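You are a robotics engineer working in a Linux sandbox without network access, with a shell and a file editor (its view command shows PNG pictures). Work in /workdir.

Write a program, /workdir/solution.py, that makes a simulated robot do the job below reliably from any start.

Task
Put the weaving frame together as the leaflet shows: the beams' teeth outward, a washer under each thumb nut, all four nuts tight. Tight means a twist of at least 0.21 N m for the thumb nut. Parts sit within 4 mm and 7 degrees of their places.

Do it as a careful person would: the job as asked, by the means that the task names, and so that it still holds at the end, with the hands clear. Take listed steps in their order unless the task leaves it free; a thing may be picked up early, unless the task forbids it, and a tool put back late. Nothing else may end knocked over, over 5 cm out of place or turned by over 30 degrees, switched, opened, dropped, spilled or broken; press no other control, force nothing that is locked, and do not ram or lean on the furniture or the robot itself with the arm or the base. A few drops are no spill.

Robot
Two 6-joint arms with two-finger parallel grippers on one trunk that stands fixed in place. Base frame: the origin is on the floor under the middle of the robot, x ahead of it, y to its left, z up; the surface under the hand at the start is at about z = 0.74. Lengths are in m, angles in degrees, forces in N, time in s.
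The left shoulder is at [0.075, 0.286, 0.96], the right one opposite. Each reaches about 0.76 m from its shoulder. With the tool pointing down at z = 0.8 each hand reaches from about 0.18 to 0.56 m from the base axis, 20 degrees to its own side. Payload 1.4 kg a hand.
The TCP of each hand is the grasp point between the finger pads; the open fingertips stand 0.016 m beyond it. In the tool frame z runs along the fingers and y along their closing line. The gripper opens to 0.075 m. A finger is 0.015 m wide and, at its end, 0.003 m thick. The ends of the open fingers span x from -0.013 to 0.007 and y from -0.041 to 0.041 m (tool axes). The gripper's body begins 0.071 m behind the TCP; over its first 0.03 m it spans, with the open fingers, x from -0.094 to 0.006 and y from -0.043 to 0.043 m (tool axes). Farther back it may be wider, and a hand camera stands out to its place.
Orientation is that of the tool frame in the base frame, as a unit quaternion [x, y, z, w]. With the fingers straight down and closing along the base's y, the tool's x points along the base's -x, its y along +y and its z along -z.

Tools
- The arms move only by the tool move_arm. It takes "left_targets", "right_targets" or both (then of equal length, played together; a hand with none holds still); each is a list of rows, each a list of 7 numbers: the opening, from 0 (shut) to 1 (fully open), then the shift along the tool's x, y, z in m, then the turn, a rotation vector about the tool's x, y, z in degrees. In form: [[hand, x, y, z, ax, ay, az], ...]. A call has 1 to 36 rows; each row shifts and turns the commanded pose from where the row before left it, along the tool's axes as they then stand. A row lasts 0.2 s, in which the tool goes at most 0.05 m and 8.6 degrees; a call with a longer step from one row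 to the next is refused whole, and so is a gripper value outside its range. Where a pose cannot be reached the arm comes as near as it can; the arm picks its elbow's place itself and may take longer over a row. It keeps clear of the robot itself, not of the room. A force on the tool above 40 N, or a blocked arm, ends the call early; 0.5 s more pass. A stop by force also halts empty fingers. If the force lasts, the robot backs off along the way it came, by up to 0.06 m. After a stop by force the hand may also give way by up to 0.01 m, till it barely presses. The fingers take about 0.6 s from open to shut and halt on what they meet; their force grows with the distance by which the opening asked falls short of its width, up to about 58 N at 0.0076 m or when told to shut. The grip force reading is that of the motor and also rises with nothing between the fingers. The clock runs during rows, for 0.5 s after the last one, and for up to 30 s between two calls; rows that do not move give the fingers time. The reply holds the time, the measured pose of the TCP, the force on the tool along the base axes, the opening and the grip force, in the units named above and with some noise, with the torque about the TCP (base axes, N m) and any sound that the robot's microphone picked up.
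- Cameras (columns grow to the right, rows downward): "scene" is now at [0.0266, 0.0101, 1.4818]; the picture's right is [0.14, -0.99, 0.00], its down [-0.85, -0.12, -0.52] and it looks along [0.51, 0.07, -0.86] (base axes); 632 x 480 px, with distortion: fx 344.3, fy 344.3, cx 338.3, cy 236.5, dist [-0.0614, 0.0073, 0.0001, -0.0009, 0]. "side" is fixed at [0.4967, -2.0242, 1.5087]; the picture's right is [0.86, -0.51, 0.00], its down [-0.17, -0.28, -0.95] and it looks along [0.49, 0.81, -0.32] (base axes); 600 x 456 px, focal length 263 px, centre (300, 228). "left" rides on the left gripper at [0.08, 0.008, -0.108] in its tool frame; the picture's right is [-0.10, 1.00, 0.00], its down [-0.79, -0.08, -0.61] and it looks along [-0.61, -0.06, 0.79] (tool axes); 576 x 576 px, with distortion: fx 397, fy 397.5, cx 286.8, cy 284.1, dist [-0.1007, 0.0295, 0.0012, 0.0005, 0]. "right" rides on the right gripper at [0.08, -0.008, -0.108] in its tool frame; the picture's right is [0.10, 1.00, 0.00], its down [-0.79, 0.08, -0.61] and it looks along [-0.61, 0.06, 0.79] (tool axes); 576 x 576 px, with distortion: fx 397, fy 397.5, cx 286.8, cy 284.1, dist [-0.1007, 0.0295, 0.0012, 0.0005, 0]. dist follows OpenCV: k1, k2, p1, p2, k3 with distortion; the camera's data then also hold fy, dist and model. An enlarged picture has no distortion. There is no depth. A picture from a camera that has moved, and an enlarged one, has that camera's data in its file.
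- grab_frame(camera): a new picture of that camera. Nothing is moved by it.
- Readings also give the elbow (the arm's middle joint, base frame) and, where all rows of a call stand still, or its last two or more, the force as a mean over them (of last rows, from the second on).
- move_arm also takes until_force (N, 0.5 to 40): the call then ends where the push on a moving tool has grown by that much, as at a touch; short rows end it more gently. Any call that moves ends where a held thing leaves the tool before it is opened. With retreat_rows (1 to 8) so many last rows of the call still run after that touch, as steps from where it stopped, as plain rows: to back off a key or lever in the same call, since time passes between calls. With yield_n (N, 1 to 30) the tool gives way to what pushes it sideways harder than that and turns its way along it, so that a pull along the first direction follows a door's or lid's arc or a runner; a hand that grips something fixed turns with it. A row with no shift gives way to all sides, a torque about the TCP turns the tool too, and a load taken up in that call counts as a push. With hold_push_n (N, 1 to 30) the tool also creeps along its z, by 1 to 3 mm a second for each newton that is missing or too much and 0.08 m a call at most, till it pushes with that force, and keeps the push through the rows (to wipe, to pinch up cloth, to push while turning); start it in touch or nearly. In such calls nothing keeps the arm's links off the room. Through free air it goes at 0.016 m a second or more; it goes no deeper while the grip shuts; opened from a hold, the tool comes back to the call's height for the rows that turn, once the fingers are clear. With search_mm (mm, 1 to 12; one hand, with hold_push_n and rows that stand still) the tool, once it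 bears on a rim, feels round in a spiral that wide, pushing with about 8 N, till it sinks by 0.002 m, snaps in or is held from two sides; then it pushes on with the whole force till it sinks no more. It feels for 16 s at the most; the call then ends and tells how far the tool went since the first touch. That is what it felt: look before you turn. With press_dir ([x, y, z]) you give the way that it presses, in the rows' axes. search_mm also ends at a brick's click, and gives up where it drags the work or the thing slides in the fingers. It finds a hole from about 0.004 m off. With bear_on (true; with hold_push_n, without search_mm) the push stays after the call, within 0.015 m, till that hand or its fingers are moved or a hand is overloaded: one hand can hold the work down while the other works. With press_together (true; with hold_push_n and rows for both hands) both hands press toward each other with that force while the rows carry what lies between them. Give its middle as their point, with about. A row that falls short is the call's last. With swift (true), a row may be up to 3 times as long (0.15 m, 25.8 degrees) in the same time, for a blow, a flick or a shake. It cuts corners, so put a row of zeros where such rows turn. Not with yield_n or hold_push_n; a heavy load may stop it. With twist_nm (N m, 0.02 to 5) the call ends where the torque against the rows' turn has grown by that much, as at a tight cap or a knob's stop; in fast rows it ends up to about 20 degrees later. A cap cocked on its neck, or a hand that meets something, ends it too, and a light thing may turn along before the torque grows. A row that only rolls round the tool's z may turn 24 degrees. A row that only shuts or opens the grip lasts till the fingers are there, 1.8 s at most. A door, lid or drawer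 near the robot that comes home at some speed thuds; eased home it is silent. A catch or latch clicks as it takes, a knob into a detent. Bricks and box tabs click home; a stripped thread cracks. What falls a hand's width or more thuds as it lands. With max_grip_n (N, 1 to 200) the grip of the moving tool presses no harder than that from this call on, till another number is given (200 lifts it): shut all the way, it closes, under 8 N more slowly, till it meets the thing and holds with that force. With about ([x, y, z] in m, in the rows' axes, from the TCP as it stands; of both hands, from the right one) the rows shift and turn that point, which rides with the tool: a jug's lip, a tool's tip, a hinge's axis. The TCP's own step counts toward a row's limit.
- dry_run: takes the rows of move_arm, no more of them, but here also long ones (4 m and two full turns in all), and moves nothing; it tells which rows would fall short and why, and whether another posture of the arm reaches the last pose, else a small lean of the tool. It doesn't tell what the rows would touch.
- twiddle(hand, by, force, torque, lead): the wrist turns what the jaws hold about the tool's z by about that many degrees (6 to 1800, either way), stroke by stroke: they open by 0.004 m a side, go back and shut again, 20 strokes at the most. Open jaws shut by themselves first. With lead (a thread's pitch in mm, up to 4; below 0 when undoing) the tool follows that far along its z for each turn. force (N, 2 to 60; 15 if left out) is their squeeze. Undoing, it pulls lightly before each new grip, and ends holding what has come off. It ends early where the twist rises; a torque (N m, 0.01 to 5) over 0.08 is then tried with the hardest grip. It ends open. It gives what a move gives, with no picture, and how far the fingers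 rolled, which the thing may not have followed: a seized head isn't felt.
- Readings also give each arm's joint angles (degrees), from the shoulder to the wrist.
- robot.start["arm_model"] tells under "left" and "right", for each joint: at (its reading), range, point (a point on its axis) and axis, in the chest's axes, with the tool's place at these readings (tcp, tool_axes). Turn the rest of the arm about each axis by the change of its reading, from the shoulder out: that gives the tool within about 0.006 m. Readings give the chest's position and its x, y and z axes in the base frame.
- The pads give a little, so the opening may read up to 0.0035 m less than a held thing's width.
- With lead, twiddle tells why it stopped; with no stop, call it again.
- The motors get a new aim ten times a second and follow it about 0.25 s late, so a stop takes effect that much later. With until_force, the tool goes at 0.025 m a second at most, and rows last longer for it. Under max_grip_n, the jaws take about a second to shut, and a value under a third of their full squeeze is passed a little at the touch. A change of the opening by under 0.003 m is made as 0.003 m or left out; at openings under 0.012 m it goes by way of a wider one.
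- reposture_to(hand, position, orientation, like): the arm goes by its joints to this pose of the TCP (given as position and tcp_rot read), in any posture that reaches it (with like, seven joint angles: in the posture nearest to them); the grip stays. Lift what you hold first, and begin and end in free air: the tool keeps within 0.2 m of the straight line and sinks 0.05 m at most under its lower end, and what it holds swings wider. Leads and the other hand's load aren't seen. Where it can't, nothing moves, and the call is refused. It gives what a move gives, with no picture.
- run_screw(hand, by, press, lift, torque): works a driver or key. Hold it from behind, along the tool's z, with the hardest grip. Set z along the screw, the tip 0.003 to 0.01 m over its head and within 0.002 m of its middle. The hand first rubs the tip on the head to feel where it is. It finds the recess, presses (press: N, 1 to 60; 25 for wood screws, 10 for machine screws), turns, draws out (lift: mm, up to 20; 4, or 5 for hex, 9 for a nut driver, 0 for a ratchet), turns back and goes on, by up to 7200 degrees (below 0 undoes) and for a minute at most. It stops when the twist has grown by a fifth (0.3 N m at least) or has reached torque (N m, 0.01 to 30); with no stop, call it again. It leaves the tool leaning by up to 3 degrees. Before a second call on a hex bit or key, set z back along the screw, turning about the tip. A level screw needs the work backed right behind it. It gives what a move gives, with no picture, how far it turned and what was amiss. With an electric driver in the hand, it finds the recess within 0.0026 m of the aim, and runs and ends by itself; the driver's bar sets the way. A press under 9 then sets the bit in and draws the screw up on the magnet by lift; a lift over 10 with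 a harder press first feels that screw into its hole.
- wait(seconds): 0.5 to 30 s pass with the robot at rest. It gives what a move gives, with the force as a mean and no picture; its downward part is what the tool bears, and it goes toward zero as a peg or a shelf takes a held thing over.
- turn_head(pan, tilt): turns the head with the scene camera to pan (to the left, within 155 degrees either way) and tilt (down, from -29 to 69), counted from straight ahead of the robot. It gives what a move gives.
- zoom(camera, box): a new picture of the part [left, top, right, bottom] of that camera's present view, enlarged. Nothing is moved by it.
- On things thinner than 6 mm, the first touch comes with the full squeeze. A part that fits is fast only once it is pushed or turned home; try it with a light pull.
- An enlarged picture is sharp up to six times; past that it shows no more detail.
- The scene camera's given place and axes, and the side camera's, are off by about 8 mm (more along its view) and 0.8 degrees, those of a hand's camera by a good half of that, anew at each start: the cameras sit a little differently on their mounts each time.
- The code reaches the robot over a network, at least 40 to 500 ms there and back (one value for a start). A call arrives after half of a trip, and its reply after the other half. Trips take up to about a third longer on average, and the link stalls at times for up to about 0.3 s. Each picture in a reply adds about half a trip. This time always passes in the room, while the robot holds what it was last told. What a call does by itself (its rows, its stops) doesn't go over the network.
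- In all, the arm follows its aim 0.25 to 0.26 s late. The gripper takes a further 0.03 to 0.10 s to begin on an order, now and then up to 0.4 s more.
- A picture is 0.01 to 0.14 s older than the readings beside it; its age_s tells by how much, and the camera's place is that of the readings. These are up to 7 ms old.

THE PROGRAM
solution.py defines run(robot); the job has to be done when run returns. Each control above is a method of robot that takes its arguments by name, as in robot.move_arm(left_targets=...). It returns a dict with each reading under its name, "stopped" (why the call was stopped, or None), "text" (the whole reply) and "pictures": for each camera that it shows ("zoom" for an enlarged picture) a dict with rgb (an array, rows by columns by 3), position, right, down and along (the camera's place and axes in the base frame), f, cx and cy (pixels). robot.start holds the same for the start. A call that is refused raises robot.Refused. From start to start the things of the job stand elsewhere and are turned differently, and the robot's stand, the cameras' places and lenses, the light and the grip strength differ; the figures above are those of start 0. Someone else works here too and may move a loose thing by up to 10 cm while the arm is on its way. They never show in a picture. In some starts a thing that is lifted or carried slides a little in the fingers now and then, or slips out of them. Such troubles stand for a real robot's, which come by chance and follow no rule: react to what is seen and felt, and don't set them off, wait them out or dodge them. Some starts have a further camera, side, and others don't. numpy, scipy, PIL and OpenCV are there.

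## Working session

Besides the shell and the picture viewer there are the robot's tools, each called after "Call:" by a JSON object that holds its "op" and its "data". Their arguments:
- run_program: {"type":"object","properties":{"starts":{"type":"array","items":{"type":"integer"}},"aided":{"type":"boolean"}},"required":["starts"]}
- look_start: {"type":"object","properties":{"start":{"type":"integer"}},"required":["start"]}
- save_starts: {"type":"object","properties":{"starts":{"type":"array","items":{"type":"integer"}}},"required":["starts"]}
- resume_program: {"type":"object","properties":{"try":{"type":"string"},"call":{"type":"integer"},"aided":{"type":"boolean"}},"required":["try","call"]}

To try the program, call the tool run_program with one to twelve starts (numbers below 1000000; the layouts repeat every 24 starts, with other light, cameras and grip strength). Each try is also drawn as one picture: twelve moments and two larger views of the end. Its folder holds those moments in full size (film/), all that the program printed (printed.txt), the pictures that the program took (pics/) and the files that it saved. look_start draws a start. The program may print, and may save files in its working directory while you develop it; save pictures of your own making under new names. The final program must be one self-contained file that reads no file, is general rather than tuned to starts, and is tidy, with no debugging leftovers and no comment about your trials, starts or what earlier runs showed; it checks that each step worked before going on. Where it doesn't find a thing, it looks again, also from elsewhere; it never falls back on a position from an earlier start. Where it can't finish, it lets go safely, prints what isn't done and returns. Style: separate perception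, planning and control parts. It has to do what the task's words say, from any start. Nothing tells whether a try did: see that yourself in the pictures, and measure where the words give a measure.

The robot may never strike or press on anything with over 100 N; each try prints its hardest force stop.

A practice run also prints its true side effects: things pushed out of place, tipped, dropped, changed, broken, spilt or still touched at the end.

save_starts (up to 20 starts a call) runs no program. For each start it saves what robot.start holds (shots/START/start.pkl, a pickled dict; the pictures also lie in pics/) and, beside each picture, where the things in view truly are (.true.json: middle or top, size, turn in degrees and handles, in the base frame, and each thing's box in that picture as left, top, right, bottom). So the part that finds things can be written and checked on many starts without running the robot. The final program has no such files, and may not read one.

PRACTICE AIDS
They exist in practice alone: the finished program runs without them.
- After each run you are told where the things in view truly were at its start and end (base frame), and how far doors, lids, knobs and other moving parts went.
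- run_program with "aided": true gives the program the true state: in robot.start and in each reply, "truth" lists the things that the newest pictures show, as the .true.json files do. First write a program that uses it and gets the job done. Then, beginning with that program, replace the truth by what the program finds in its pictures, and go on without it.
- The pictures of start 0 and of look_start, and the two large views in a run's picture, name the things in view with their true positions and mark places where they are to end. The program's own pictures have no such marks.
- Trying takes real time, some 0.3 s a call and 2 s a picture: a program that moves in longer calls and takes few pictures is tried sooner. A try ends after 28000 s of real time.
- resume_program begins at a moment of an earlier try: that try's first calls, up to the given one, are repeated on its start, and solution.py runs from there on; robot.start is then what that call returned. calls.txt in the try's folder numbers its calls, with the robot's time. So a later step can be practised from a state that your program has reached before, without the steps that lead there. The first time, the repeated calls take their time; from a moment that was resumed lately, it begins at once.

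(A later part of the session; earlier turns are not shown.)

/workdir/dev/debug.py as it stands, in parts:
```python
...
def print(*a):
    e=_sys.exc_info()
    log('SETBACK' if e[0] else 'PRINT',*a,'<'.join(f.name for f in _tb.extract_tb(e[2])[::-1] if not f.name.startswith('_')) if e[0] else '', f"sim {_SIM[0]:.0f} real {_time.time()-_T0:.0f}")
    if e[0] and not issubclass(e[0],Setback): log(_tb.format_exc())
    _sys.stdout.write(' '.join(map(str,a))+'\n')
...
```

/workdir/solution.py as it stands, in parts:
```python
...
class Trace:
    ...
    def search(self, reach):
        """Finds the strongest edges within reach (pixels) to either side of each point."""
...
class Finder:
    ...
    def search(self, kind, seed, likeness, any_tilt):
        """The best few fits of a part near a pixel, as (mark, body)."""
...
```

```bash
cd /workdir && cat src/60_control.py src/65_handling.py
```

```text
# ======================================================================================
# Control: the arms
# ======================================================================================
FULL_OPENING = 0.075


class Arm:
    """One arm. Its poses are true ones; the calibration turns them into what the robot is told."""

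    def __init__(self, robot, side):
        self.robot, self.side, start = robot, side, robot.start
        self.linkage = Linkage(start["arm_model"][side], np.array(start["chest position"], float))
        self.calibration = Calibration(self.linkage)
        self.grip = FULL_OPENING   # the opening that is asked for
        self.load = self.view = self.partner = None
        self.misses = []           # poses at which something has gone wrong
        self.note(start)
        self.aim = self.reading    # the reading that the present command gives on average
        self.lens = Picture(start["pictures"][side])
        self.mount = inverse(self.reading) @ self.lens.read_pose

    def note(self, reply):
        position, quaternion = reply[f"{self.side}_position"], reply[f"{self.side}_tcp_rot"]
        self.reading = frame(position, Rotation.from_quat(quaternion).as_matrix())
        self.opening, self.stopped = reply[f"{self.side}_opening"], reply["stopped"]
        self.twist = reply[f"{self.side}_wrist_torque"][2]
        self.calibration.follow(self.reading)
        self.bend = np.zeros(6)   # by which a touch is seen to hold the tool off its calibrated pose

    @property
    def pose(self):
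        return nudged(self.calibration.estimate()[0], self.bend)

    @property
    def shape(self):
        return gripper_shape(round(self.opening / MM * 2) / 2)

    def rows(self, poses, step, degrees):
        """Moves the aim on through true poses; returns the rows for that, none longer than the step and turn."""
        rows = []
        for reading in self.calibration.readings_for(poses):
            distance, angle = gap(self.aim, reading)
            count = int(max(distance / step, angle / degrees)) + 1
            for a, b in itertools.pairwise(between(self.aim, reading, i / count) for i in range(count + 1)):
                change = inverse(a) @ b
                turning = np.degrees(rot_vector(change[:3, :3]))
                rows.append([self.grip / FULL_OPENING, *change[:3, 3].tolist(), *turning.tolist()])
            self.aim = reading
        return rows

    def grip_row(self, opening):
        self.grip = min(opening, FULL_OPENING)
        return [self.grip / FULL_OPENING, 0, 0, 0, 0, 0, 0]

    def play(self, rows, trust, **options):
        """The joints come to rest a little off at random, so only a share of a miss is trusted to recur."""
        for first in range(0, len(rows), 36):
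            reply = self.robot.move_arm(**{f"{self.side}_targets": rows[first:first + 36]}, **options)
            self.note(reply)
            if self.stopped:   # which sets the commands of both arms to where they are
                self.partner.note(reply)
                self.aim, self.partner.aim = self.reading, self.partner.reading
                return
        self.aim = between(self.aim, self.reading, trust)

    def follow(self, poses, step=0.03, degrees=7.5, trust=0.55, **options):
        self.play(self.rows(poses, step, degrees), trust, **options)

    def glide(self, goal, within=None, step=0.012, **options):
        """Moves straight to a pose; with `within`, it then corrects itself until the readings are that near."""
        self.follow([goal], step, **options)
        for _ in range(0 if within is None or self.stopped else 6):
            distance, angle = gap(self.pose, goal)
            if distance < within and angle < 0.6:
                break
            self.follow([goal], trust=0.35)

    def press(self, goal, step=0.002, **options):
        """Moves toward a pose that a touch may keep it from."""
        self.follow([goal], step, trust=0, **options)

    def travel(self, goal, terrain):
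        poses = path(self, goal, terrain)
        if poses is None:
            raise Setback(f"the {self.side} hand has no free way")
        self.follow(poses, trust=0.8)
        if self.stopped or gap(self.pose, goal)[0] > 0.015:
            raise Setback(f"the {self.side} hand did not get there ({self.stopped})")

    def set_grip(self, opening, force=None):
        if force is None:
            self.play([self.grip_row(opening)], 0)
        else:
            self.play([self.grip_row(opening)] * 2, 0, max_grip_n=force)
# ======================================================================================
# Control: taking, setting down and seating parts
# ======================================================================================
class Hands:
    """Carries out moves, checking each stage by eye."""
    GRIP = 45       # N
    SINK = 2 * MM   # by which the fingertips feel for what a washer lies on, so as to get its whole edge

    def __init__(self, scene, arms, eyes):
        self.scene, self.arms, self.eyes = scene, arms, eyes

    def park(self, arm):
        """Swings an arm out to its side, clear of the other arm and of the scene camera's view."""
        side = 1 if arm.side == "left" else -1
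        goal = frame((0.12, 0.51 * side, 1.0), turn(EZ, 60 * side)[:3, :3] @ DOWN)
        if gap(arm.pose, goal)[0] > 0.04:
            arm.travel(goal, self.scene.terrain())

    def bring(self, arm, goal):
        """Takes one arm to a pose, with the other one out of its way."""
        self.park(arm.partner)
        arm.travel(goal, self.scene.terrain())

    def calibrate(self, arm):
        """Finds where an arm's camera sits and how the arm errs, from a few views of the board."""
        side = 1 if arm.side == "left" else -1
        views = ((-70, 200, 130, 0, 0), (-60, 110, 110, 25, -30), (-20, 250, 115, 15, 35), (-90, 170, 100, -10, -50),
                 (-30, 160, 105, 30, 0))   # x, y, z (mm, board frame), lean and yaw (degrees)
        arm.calibration = Calibration(arm.linkage)
        arm.calibration.follow(arm.reading)
        arm.grip = FULL_OPENING
        for attempt in range(3):
            shots = []
            for x, y, z, lean, yaw in views:
                spot = apply(self.scene.board.pose, np.array([x - 15 * attempt, y * side, z]) * MM)
                bearing = heading(spot - arm.linkage.swivel)
                lean += 25 * (np.linalg.norm((spot - arm.linkage.swivel)[:2]) > 0.42 and lean < 15)
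                axes = turn(EZ, bearing) @ turn(EY, -lean) @ turn(EZ, yaw * side - bearing / 2)
                self.bring(arm, frame(spot, axes[:3, :3] @ DOWN))
                shots.append((arm.reading, Picture(self.eyes.picture(arm.side))))
            mount = finger_mount([picture for _, picture in shots], arm.mount)
            if mount is not None:
                arm.mount = mount
                for reading, picture in shots:
                    arm.calibration.follow(reading)
                    self.eyes.go_over(arm, picture)
                return
        raise Setback(f"the {arm.side} hand's fingertips do not show")

    def carry(self, move):
        if isinstance(move, Slide):
            self.slide(move)
        elif self.take(move):
            if move.place is None:
                self.set_down(move.arm, [move.stopover], move.width)
            else:
                self.seat(move.arm, move.place, move.width)

    def come_over(self, arm, part, local, rise):
        """Brings a hand over a part and looks; returns whether that lies as it was planned for."""
        planned = part.pose
        self.bring(arm, shifted(planned @ local, rise))
        mark = self.eyes.look(arm, part)
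        if mark < (LIKELY if part.level else SURE):
            if not self.eyes.find_again(arm, part) and mark < STILL_THERE:
                if mark < FAINT:
                    self.scene.doubt(part)
                raise Setback(f"a {part.kind.name} is not where it was")
            part.local = part.kind.nearest(part.pose, planned, flats=part.kind is NUT)
        distance, angle = gap(planned @ local, part.pose @ local)
        return distance < 5 * MM and angle < 6 and not self.scene.seat(part)

    def slide(self, move):
        arm, part = move.arm, move.part
        arm.grip = Slide.OPENING
        if not self.come_over(arm, part, move.hook, EZ * 0.035):
            return
        behind = part.pose @ move.hook
        arm.glide(shifted(behind, EZ * 0.012), 1.5 * MM)
        arm.glide(behind, step=0.004)
        arm.press(shifted(behind, move.shift + unit(move.shift) * 4 * MM), 0.005, until_force=18)
        part.put(shifted(part.pose, (arm.pose - behind)[:3, 3] * [1, 1, 0]))
        arm.follow([shifted(arm.pose, EZ * rise - unit(move.shift) * 4 * MM) for rise in (3 * MM, 0.04)], 0.008)
        self.eyes.look(arm)
        if not self.eyes.find_again(arm, part):
            raise Setback(f"the {part.kind.name} has not come along")

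    def take(self, move):
        """Takes up a part; returns False if it turns out to lie so that the move has to be planned anew."""
        arm, part = move.arm, move.part
        planned = part.pose @ move.grasp
        out = way_out(planned)
        top = apply(part.pose, part.kind.shape.corners)[:, 2].max()
        ends = apply(planned, hand_points(round(move.width / MM))[0])
        rise = max(top - ends[:, 2].min(), 0) + 4 * MM
        sink = self.SINK * (part.kind is WASHER and ends[:, 2].min() > part.middle[2] - self.SINK)
        arm.grip = min(move.width + 2 * SPARE, FULL_OPENING)
        if not self.come_over(arm, part, move.grasp, out * (rise + 0.025)):
            return False
        arm.glide(shifted(part.pose @ move.grasp, out * rise), 2 * MM)
        if self.eyes.look(arm, part) < (FAINT if part.kind is BAR else STILL_THERE):
            raise Setback(f"the {part.kind.name} has gone from under the hand")
        for _ in range(4):
            arm.glide(shifted(part.pose @ move.grasp, EZ * sink), 0.9 * MM + sink / 4, 0.006)
            if sink:
                arm.press(shifted(part.pose @ move.grasp, -EZ * sink))
            self.eyes.look(arm, part, pressing=sink > 0)
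            if gap(arm.pose, shifted(part.pose @ move.grasp, -EZ * sink * 0.7))[0] < 1.8 * MM:
                break
        before = inverse(arm.pose) @ part.pose
        arm.set_grip(0, self.GRIP)
        if not -4.5 * MM < arm.opening - move.width < 2.5 * MM:
            raise Setback(f"the fingers did not close on the {part.kind.name} as they should")
        squared = turned_about(before, np.zeros(3), aligning((before @ move.grasp)[:3, 1], EY))
        part.carrier, part.local = arm, shifted(squared, -EY * (squared @ move.grasp)[1, 3])
        part.spread, part.place, arm.load = spread_of(0.5 if part.level else 1.5, 1.5 if part.level else 4), None, part
        arm.glide(shifted(arm.pose, out * (part.kind.entries[0] + 8 * MM)), step=0.008)
        self.check_load(arm, glance=True)
        return True

    def check_load(self, arm, pressing=False, glance=False):
        """Looks at the part in a hand and at what is under it.

        A washer hardly shows against a shadow, or tipped on its stud: there the fingers' opening has to vouch for it.
        """
        part = arm.load
        least = 0 if part.kind is WASHER and (pressing or glance) else FAINT
        if arm.opening < 0.6 * part.kind.widths.min() or self.eyes.look(arm, part, pressing) < least:
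            raise Setback(f"the {part.kind.name} is not in the fingers as it was")

    def hover(self, arm, goals, width, entry=0.0):
        """Brings a held part over the best of some goals, anew if it has slid; returns the pose that it is to take."""
        part = arm.load
        for _ in range(3):
            planned, goal = part.local, Planner(self.scene, self.arms, part).setting_down(arm, goals, width)
            if goal is None:
                break
            self.bring(arm, shifted(goal, EZ * (entry + 0.02)) @ inverse(planned))
            self.check_load(arm)
            distance, angle = gap(planned, part.local)
            if distance < 5 * MM and angle < 10:
                return goal
        raise Setback(f"the {part.kind.name} cannot be set down as it is held")

    def touching_down(self, arm, goal):
        """The tool pose that brings a held part to a goal, or as near above it as the fingertips allow."""
        tool = goal @ inverse(arm.load.local)
        room = self.scene.terrain().clearance(apply(tool, hand_points(round(arm.opening / MM))[0]))
        return shifted(tool, EZ * np.clip(-room, 0, arm.load.kind.drop))

    def set_down(self, arm, stopovers, width):
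        part = arm.load
        goal = self.hover(arm, stopovers, width)
        arm.glide(shifted(self.touching_down(arm, goal), EZ * 4 * MM))
        self.check_load(arm)
        arm.press(shifted(self.touching_down(arm, goal), -EZ * 0.5 * MM))
        self.let_go(arm, width)
        part.put(goal)
        part.level, part.spread = True, lying_spread(1.5, 3)
        self.withdraw(arm, part)

    def let_go(self, arm, width):
        arm.load.set_loose()
        arm.load = None
        arm.set_grip(width + 2 * SPARE)

    def withdraw(self, arm, part):
        """Lifts the open fingers off a part; returns the part's mark as it is seen then."""
        top = apply(part.pose, part.kind.shape.corners)[:, 2].max()
        rise = max(top - apply(arm.pose, hand_points(round(arm.opening / MM))[0])[:, 2].min(), 0) + 0.012
        arm.glide(shifted(arm.pose, way_out(arm.pose) * rise), step=0.01)
        return self.eyes.look(arm, part)

    def enter(self, arm, local, entry):
        """Lowers a held part past the height at which it can catch on something; `local` is its place on the base.

        If it stops on the rim, it is led round in widening circles under light pressure until it drops in.
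        """
        base, part = self.scene.base, arm.load

        def tool_at(height, aside=0.0):
            return shifted(base.pose @ local, EZ * height + aside) @ inverse(part.local)

        for _ in range(3):
            for _ in range(4):
                arm.glide(tool_at(entry + 3 * MM), step=0.006)
                self.check_load(arm)
                sideways, _, angle = offset_from(part.kind, part.pose, base.pose @ local)
                if sideways < 0.9 * MM and angle < 1.5:
                    break
            aim, rim = np.zeros(3), entry
            for radius in (0, 3 * MM, 4.5 * MM, 6 * MM):
                circle = [tool_at(rim - 3.5 * MM, aim + turn(EZ, angle)[:3, 0] * radius) for angle in range(0, 480, 40)]
                arm.follow(circle * (radius > 0) + [tool_at(entry - 5.5 * MM, aim)], max(radius * 0.7, MM), trust=0)
                self.check_load(arm, pressing=True)
                heights = offset_from(part.kind, part.pose, base.pose @ local)[1]
                if heights.max() < entry - 2.8 * MM:
                    return
                aim = np.clip(aim - 0.7 * (part.pose - base.pose @ local)[:3, 3] * [1, 1, 0], -4 * MM, 4 * MM)
                rim = np.clip(heights.mean(), entry, entry + 4 * MM)
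        raise Setback(f"the {part.kind.name} does not go on")

    def seat(self, arm, place, width):
        """Lowers a held part onto its studs or into its socket."""
        scene, part = self.scene, arm.load
        kind = part.kind
        local = inverse(scene.base.pose) @ self.hover(arm, [scene.place_pose(kind, place)], width, kind.entries[0])
        for entry in kind.entries:
            self.enter(arm, local, entry)
        local = shifted(local, EZ * kind.thread)
        arm.press(self.touching_down(arm, scene.base.pose @ local), 0.003)
        self.check_load(arm, pressing=True)
        self.let_go(arm, width)
        part.put(scene.base.pose @ local)
        part.level, part.spread = False, spread_of(1.2, math.degrees(1.2 * MM / kind.shape.radius))
        if self.withdraw(arm, part) < (FAINT if kind is BAR else STILL_THERE) or not scene.seat(part):
            raise Setback(f"the {kind.name} does not sit in its place")

    def put_away(self, arm):
        """Sets a hand's load down on a free spot, without counting on how it sits in the fingers."""
        part = arm.load
        arm.glide(shifted(arm.pose, EZ * 0.04), step=0.006)
        planner = Planner(self.scene, self.arms, part)
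        spots = planner.stopovers(part.middle[:2])[0]
        goal = planner.setting_down(arm, spots, arm.opening) if spots else None
        if goal is not None:
            with contextlib.suppress(Setback):
                self.bring(arm, shifted(goal, EZ * 0.025) @ inverse(part.local))
        lowest = np.r_[Terrain.underside(part.kind.shape, part.pose), apply(arm.pose, hand_points(0)[0])]
        arm.press(shifted(arm.pose, -EZ * (planner.terrain.clearance(lowest) - MM)), 0.003)

    def clear(self):
        """Empties both hands, lifts them off whatever they touch, and parks them."""
        for arm in self.arms:
            if arm.load is not None:
                if arm.opening > 0.6 * arm.load.kind.widths.min():
                    self.put_away(arm)
                self.let_go(arm, arm.opening)
            elif 3 * MM < arm.opening > arm.grip:
                arm.set_grip(arm.opening + 2 * SPARE)
            if arm.pose[2, 3] < BOARD_TOP + 0.08:
                arm.glide(shifted(arm.pose, way_out(arm.pose) * 0.045), step=0.008)
        for arm in sorted(self.arms, key=lambda arm: -arm.linkage.angles(arm.pose)[0] * np.sign(arm.linkage.swivel[1])):
            self.park(arm)

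    def search(self, kind):
        """Looks over the bench with the hands' cameras, until no part of a kind is missing."""
        scene = self.scene
        for y, x in itertools.product((-380, -230, -80, 80, 230, 380, -500, 500), (70, -70)):
            spot = apply(scene.board.pose, np.array([x, y, 0]) * MM)
            arm = min(self.arms, key=lambda arm: np.linalg.norm(spot - arm.linkage.swivel))
            out = (spot - arm.linkage.swivel) * [1, 1, 0]
            axes = turn(EZ, heading(out)) @ turn(EY, -np.interp(np.linalg.norm(out), (0.35, 0.65), (-10, 25)))
            spot = arm.linkage.swivel + unit(out) * min(np.linalg.norm(out) - 0.06, 0.5)
            with contextlib.suppress(Setback):
                self.bring(arm, frame(np.r_[spot[:2], BOARD_TOP + 0.13], axes[:3, :3] @ DOWN))
                self.eyes.look(arm)
                self.eyes.find_parts(self.eyes.finder(arm, SURE), kinds=[kind])
            if not scene.missing(kind):
                return
        if not scene.loose(kind):
            scene.doubted.clear()
            raise Setback(f"a {kind.name} is nowhere to be seen")
```

```bash
cd /workdir && cat src/67_screwing.py src/70_job.py; sed -n 278,400p src/50_planning.py
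```

```text
# ======================================================================================
# Control: screwing the nuts down
# ======================================================================================
class Screwing:
    """Runs one nut down its stud and tightens it, with the other hand holding the base."""
    TWIST = 0.36       # N m, on top of what is read while the nut runs freely
    STIFFNESS = 0.025  # N m per degree, once it is seated
    PITCH = 1 * MM
    MOST_TURNS = 14
    LEANING = 8 * MM   # how far the holding hand aims below the base's top
    OPEN, SHUT = NUT.widths[0] + 9 * MM, NUT.widths[0] - 5 * MM

    def __init__(self, hands, nut):
        self.hands, self.scene, self.eyes, self.nut = hands, hands.scene, hands.eyes, nut
        self.plan = Turning(self.scene, hands.arms, nut)
        if not np.isfinite(self.plan.cost):
            raise Setback("a nut cannot be reached for turning")
        self.arm, self.helper = self.plan.arm, self.plan.arm.partner
        self.height = nut.local[2, 3] - NUT.places[nut.place][2, 3]
        self.turned = 0.0

    def run(self):
        self.hold_base()
        self.approach()
        self.run_down()
        self.tighten()
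        self.arm.glide(self.tool_at(self.angle(), 0.012))
        self.measure()
        self.arm.glide(shifted(self.arm.pose, EZ * 0.02))
        self.helper.glide(shifted(self.helper.pose, EZ * 0.04))
        if self.height > 2.5 * MM:
            raise Setback("a nut has stuck above its washer")
        self.nut.tight = True

    def tool_at(self, angle, lift=0.0):
        """The turning hand's pose at an angle of its stroke."""
        stud = self.scene.place_pose(NUT, self.nut.place)
        return shifted(stud @ turn(EZ, -angle) @ self.plan.grasp, EZ * (self.height + lift))

    def arc(self, start, end, degrees, lift=0.0):
        """The rows for a part of the stroke."""
        angles = np.linspace(start, end, int(abs(end - start) / degrees) + 2)[1:]
        return self.arm.rows([self.tool_at(angle, lift) for angle in angles], 0.03, degrees * 1.05)

    def angle(self):
        """How far along its stroke the turning hand is."""
        middle = self.plan.span / 2
        return middle + wrapped(heading(self.tool_at(middle)[:3, 1]) - heading(self.arm.pose[:3, 1]))

    def holding_pose(self, height):
        return shifted(self.scene.base.pose @ self.plan.hold, EZ * height)

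    def hold_base(self):
        self.helper.grip = 0.0
        self.hands.bring(self.helper, self.holding_pose(0.035))
        self.eyes.look(self.helper, self.scene.base)
        self.helper.glide(self.holding_pose(5 * MM), 2 * MM)
        self.helper.press(self.holding_pose(-self.LEANING), 0.003)

    def approach(self):
        self.arm.grip = self.OPEN
        self.arm.travel(self.tool_at(0, 0.03), self.scene.terrain())
        if not self.measure():
            self.nut.set_loose()
            raise Setback("the nut does not show on its stud")
        self.arm.glide(self.tool_at(0, 0.012), 2 * MM)
        self.arm.glide(self.tool_at(0), 1.5 * MM, 0.006)
        self.measure()

    def measure(self):
        """Looks how high the nut stands on its stud; returns whether it shows."""
        nut = self.nut
        nut.spread = spread_of((0.3, 0.3, 1), (0.5, 0.5, 6))
        if self.eyes.look(self.arm, nut) < STILL_THERE:
            return False
        seen = inverse(NUT.places[nut.place]) @ nut.local
        sight = apply(inverse(nut.pose), (self.arm.pose @ self.arm.mount)[:3, 3]) @ seen[:3, :3].T
        self.height = seen[2, 3] - sight[2] * (seen[:2, 3] @ sight[:2]) / (sight[:2] @ sight[:2])
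        nut.local = NUT.places[nut.place] @ at(z=self.height / MM, yaw=heading(seen[:3, 0]))
        return True

    def count(self, degrees):
        """Takes note of a turn of the nut, after which its flats lie along the fingers."""
        self.turned += max(degrees, 30)
        if self.turned > self.MOST_TURNS * 360:
            raise Setback("a nut does not come tight")
        self.height = max(self.height - degrees / 360 * self.PITCH, 0)
        flats = heading(self.plan.grasp[:3, 1]) - heading(NUT.grasps[0][:3, 1]) - self.angle()
        self.nut.local = NUT.places[self.nut.place] @ at(z=self.height / MM, yaw=flats)

    def go_back(self):
        """Brings the open fingers to the start of a stroke."""
        arm = self.arm
        if arm.stopped:
            self.helper.press(self.holding_pose(-self.LEANING), 0.004)
        if arm.grip < self.OPEN or self.angle() > 5:
            arm.play([arm.grip_row(self.OPEN)] + self.arc(self.angle(), 0, 24.1), 0.55, swift=True)
        if gap(arm.pose, self.tool_at(0))[0] > 2 * MM:
            arm.glide(self.tool_at(0), 2 * MM)

    def run_down(self):
        """Quick strokes, until the nut is about half a turn from its seat."""
        arm, span = self.arm, self.plan.span
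        while (strokes := int(min((self.height / self.PITCH - 0.3) * 360, 600) // span)) > 0:
            self.go_back()
            rows = []
            for _ in range(strokes):
                rows += [arm.grip_row(self.SHUT)] + self.arc(0, span, 24.1, -0.7 * MM)
                rows += [arm.grip_row(self.OPEN)] + self.arc(span, 0, 24.1)
            arm.play(rows, 0.55, swift=True, twist_nm=self.TWIST)
            if arm.stopped:
                arm.grip = self.SHUT
                return
            self.count(strokes * span)
            self.measure()

    def tighten(self):
        """Turns the nut on in steps and feels the twist after each, until that is high enough."""
        arm, span, twists = self.arm, self.plan.span, []
        missing, nearly = self.TWIST, 0
        while missing > 0 and nearly < 5:   # a weak grip slips over the nut's corners just short of the full twist
            self.go_back()
            arm.set_grip(0, 200)
            if not -4.5 * MM < arm.opening - NUT.widths[0] < 2.5 * MM:
                raise Setback("the fingers did not close on the nut")
            angle = 0.0
            while angle < span and missing > 0 and not arm.stopped:
                ahead = min(angle + np.clip(missing / self.STIFFNESS, 3, 15), span)
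                arm.play(self.arc(angle, ahead, 8.1, -0.7 * MM), 0)
                twists.append(arm.twist)
                missing = self.TWIST + np.clip(np.median(twists[:7]), 0.03, 0.2) - arm.twist
                angle, nearly = ahead, nearly + (missing < 0.08)
            self.count(angle)
        arm.set_grip(self.OPEN)
# ======================================================================================
# The job
# ======================================================================================
class Job:
    """Works through the leaflet's steps; after a setback it starts again from what it then sees."""
    MOST_SETBACKS = 24
    MOST_STALLS = 8    # setbacks in a row with nothing done between them
    MOST_MOVES = 12    # for one place

    def __init__(self, robot):
        self.robot, self.scene = robot, Scene()
        self.arms = [Arm(robot, side) for side in ("left", "right")]
        self.arms[0].partner, self.arms[1].partner = self.arms[::-1]
        self.eyes = Eyes(robot, self.scene)
        self.hands = Hands(self.scene, self.arms, self.eyes)
        self.calibrated = False
        self.troubles = (Setback, robot.Refused, ValueError, IndexError, cv2.error)

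    def to_do(self):
        """What is left, in the leaflet's order: a kind for each vacant place, and each nut that is not tight."""
        left = []
        for kind in STEPS:
            left += [kind] * len(self.scene.vacant(kind))
            left += [nut for nut in self.scene.seated(NUT) if kind is NUT and not nut.tight]
        return left

    def look_over(self):
        """Takes the hands out of the way and finds everything afresh."""
        self.hands.clear()
        if self.scene.board is None:
            self.eyes.find_board()
            self.calibrated = False
        self.eyes.survey()
        for arm in () if self.calibrated else self.arms:
            self.hands.calibrate(arm)
        self.calibrated = True

    def fill(self, kind):
        """Fills one of a kind's places."""
        scene, arms, vacant = self.scene, self.arms, self.scene.vacant(kind)
        for _ in range(self.MOST_MOVES):
            if not scene.loose(kind):
                self.seek(kind)
            elif move := (kind is BEAM and making_room(scene, arms) or next_move(scene, arms, kind)
                          or fetching(scene, arms, kind)):
                self.hands.carry(move)
            else:
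                for part in scene.loose(kind):
                    scene.doubt(part)
                raise Setback(f"no {kind.name} can be taken to its place")
            if scene.vacant(kind) != vacant:
                return
        raise Setback(f"no {kind.name} gets to its place")

    def seek(self, kind):
        """Looks for a missing part: under those that lean on something, or else from other sides."""
        if move := uncovering(self.scene, self.arms, kind):
            self.hands.carry(move)
            self.look_over()
        else:
            self.hands.search(kind)

    def work(self):
        """Goes on until a look over the finished frame shows nothing left to do."""
        stalls = 0
        for _ in range(self.MOST_SETBACKS):
            try:
                self.look_over()
                if not self.to_do():
                    return
                while self.to_do():
                    step = self.to_do()[0]
                    if isinstance(step, Kind):
                        self.fill(step)
                    else:
                        Screwing(self.hands, step).run()
                    stalls = 0
            except self.troubles as setback:
                print(f"Looking again: {setback}.")
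                for arm in self.arms:
                    arm.misses.append(arm.pose)
                stalls += 1
                self.calibrated &= stalls != 3
                if stalls == self.MOST_STALLS:
                    return

    def report(self):
        left = [f"a {step.name} is not in its place" if isinstance(step, Kind) else "a nut is not tight"
                for step in self.to_do()]
        print("Not done: " + "; ".join(left) + "." if left else "The weaving frame is put together.")


def run(robot):
    job = Job(robot)
    try:
        job.work()
    finally:
        with contextlib.suppress(*job.troubles):
            job.hands.clear()
        job.report()

def uncovering(scene, arms, kind):
    """A move for a loose part that leans on something, which may be a missing part of some kind; or None."""
    homes = np.array([scene.board.pose @ holder for holder in kind.holders or BASE.holders])[:, :3, 3]
    for part in sorted(scene.loose(), key=lambda part: np.linalg.norm(homes - part.middle, axis=1).min()):
        planner = Planner(scene, arms, part)
        if not part.level and (move := planner.aside(part.middle[None]) or planner.sliding()):
            return move
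    return None


def making_room(scene, arms):
    """A move for a loose block or nut that lies where the beams and nuts are going to shut it in, or None."""
    coming = [Body(kind, scene.place_pose(kind, place)) for kind in (BEAM, NUT) for place in scene.vacant(kind)]
    spots = np.array([body.middle for body in coming])
    for part in scene.loose(BLOCK) + scene.loose(NUT):
        if np.linalg.norm(spots - part.middle, axis=1).min() < 0.085:
            now, later = Planner(scene, arms, part), Planner(scene, arms, part, adding=coming)
            if later.taking() > min(now.taking() + 3, 99) and (move := now.aside(spots) or now.sliding()):
                return move
    return None


def room_between(arm, tools, partner_tools):
    """For each of an arm's tool poses, how far it stays from the other arm in all the poses of that one."""
    spheres = np.array([(0, 0, 0, 28), (-18, 0, -30, 38), (-45, 0, -82, 66), (40, 0, -108, 28), (82, 0, -113, 33),
                        (-44, 0, -150, 52)]) * MM

    def centres(arm, tools):
        joints = arm.linkage.solve(tools)[1]
        forearm = [joints[:, 2] + (joints[:, 3] - joints[:, 2]) * share for share in (0, 0.33, 0.67, 1)]
        return np.concatenate([placed(tools, spheres[:, :3]), np.stack(forearm + [joints[:, 4]], 1)], 1)

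    radii = np.r_[spheres[:, 3], [0.055] * 5]
    own, others = centres(arm, tools), centres(arm.partner, partner_tools)
    apart = np.linalg.norm(own[:, None, :, None] - others[:, None], axis=-1)
    return (apart - radii - radii[:, None]).min((1, 2, 3))


class Turning:
    """How a nut is run down: one arm turns it in strokes, while the other one presses on the base."""
    SPOTS = ([(x, y, 36) for x in (-45, 0, 45) for y in (-110, 110)]       # to press on: the beams
             + [(x, y, 20) for x in (-75, 75) for y in (-65, 0, 70)])      # and the base's rails
    SPANS = {120: 0, 90: 0.5, 60: 1.5, 30: 5}   # degrees of a stroke, and the cost of its slowness

    def __init__(self, scene, arms, nut):
        planner, stud = Planner(scene, arms, nut), scene.place_pose(NUT, nut.place)
        headings = np.array(about(EZ, 15))
        grasps = headings @ NUT.grasps[:len(LEANS), None]
        holds = np.concatenate([at(*spot) @ spin @ touches((0, 15, 30, 42))
                                for spot in self.SPOTS for spin in headings[::2]])
        levers = np.linalg.norm(holds[:, :2, 3] - NUT.places[nut.place][:2, 3], axis=1)
        self.cost = np.inf
        for arm in arms:
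            tools, presses = stud @ grasps, scene.base.pose @ at(z=3) @ holds
            costs = planner.costs(arm, tools.reshape(-1, 4, 4), NUT.widths[0]).reshape(tools.shape[:2])
            holding = planner.costs(arm.partner, presses, 0.0) + (0.15 / levers) ** 2
            usable = np.flatnonzero(np.isfinite(holding) & (levers > 0.07))
            for cost, span, lean, covered in self.strokes(costs)[:12 if len(usable) else 0]:
                room = room_between(arm.partner, presses[usable], tools[lean, covered])
                totals = cost + holding[usable] + np.where(room > 0.02, np.maximum(0.07 - room, 0) / 0.015, np.inf)
                if totals.min() < self.cost:
                    self.cost, self.arm, self.span = totals.min(), arm, span
                    self.grasp, self.hold = grasps[lean, covered[0]], holds[usable[totals.argmin()]]

    def strokes(self, costs):
        """From the costs of grasps (lean, heading): all strokes as (cost, span, lean, headings), cheapest first."""
        count, strokes = costs.shape[1], []
        for span, slowness in self.SPANS.items():
            covered = (np.arange(count)[:, None] - np.arange(span * count // 360 + 1)) % count
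            worst = costs[:, covered].max(2) + slowness
            strokes += [(worst[lean, i], span, lean, covered[i]) for lean, i in np.argwhere(np.isfinite(worst))]
        return sorted(strokes, key=lambda stroke: stroke[0])


def path(arm, goal, terrain):
    """True tool poses that lead an arm to a goal, as low as the terrain allows; None if there is no way."""
    linkage, start = arm.linkage, arm.pose
    points = np.concatenate(hand_points(round(arm.grip / MM)))
    if arm.load is not None:
        points = np.r_[points, apply(inverse(start), Terrain.underside(arm.load.kind.shape, arm.load.pose)[::7])]
    first, last = linkage.angles(start), linkage.angles(goal)
    drawn_in = [np.r_[angles[0], 10, 100, 68, 0, angles[5]] for angles in (first, (first + last) / 2, last)]
    for widened, vias in itertools.product(map(terrain.grown, (0.012, 0.006)), ([], drawn_in[1:2], drawn_in[::2])):
        poses = [start]
        for a, b in itertools.pairwise([first, *vias, last]):
            steps = int(np.abs(b - a).max() / 3.5) + 1
            poses += [linkage.pose(a + (b - a) * (i + 1) / steps) for i in range(steps)]
        poses = np.array(poses)
        lift = np.maximum(0.012 - widened.clearance(placed(poses, points)), 0)
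        reach = np.arange(len(poses))
        poses[:, 2, 3] += np.array([lift[np.abs(reach - i) <= 3].max() for i in reach])
        room, margin = room_between(arm, poses, arm.partner.pose[None]), arm.calibration.margin(poses)
        if lift.max() < 0.13 and margin.min() > min(0, margin[0] - 1) and room.min() > min(0.01, room[0] - 0.005):
            return [poses[0], *poses, poses[-1], goal]
    return None
```

```bash
cd /workdir && python3 - <<'P'
import ast,re
src=open('solution.py').read(); t=ast.parse(src)
names=[n.name for n in ast.walk(t) if isinstance(n,(ast.FunctionDef,ast.ClassDef))]
names+=[x.id for n in t.body if isinstance(n,ast.Assign) for tt in n.targets for x in ast.walk(tt) if isinstance(x,ast.Name)]
print('once only:',[n for n in set(names) if len(re.findall(r'\b'+n+r'\b',src))<2 and not n.startswith('__')])
print('file io:',re.findall(r'\bopen\(|imread|imwrite|pickle|np\.save|np\.load|truth',src))
print('prints:',[l.strip() for l in src.split('\n') if 'print(' in l])
print('trial words:',[l.strip() for l in src.split('\n') if re.search(r'(?i)\b(trial|debug|todo|run \d|start \d|earlier run)',l)])
P
md5sum solution.py; cp solution.py dev/solution_clean_041.py; du -sh runs/040_start63
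```

```text
once only: []
file io: []
prints: ['print(f"Looking again: {setback}.")', 'print("Not done: " + "; ".join(left) + "." if left else "The weaving frame is put together.")']
trial words: []
cc9bd7631c89a10a6c331656cd58d88c  solution.py
686M	runs/040_start63
```

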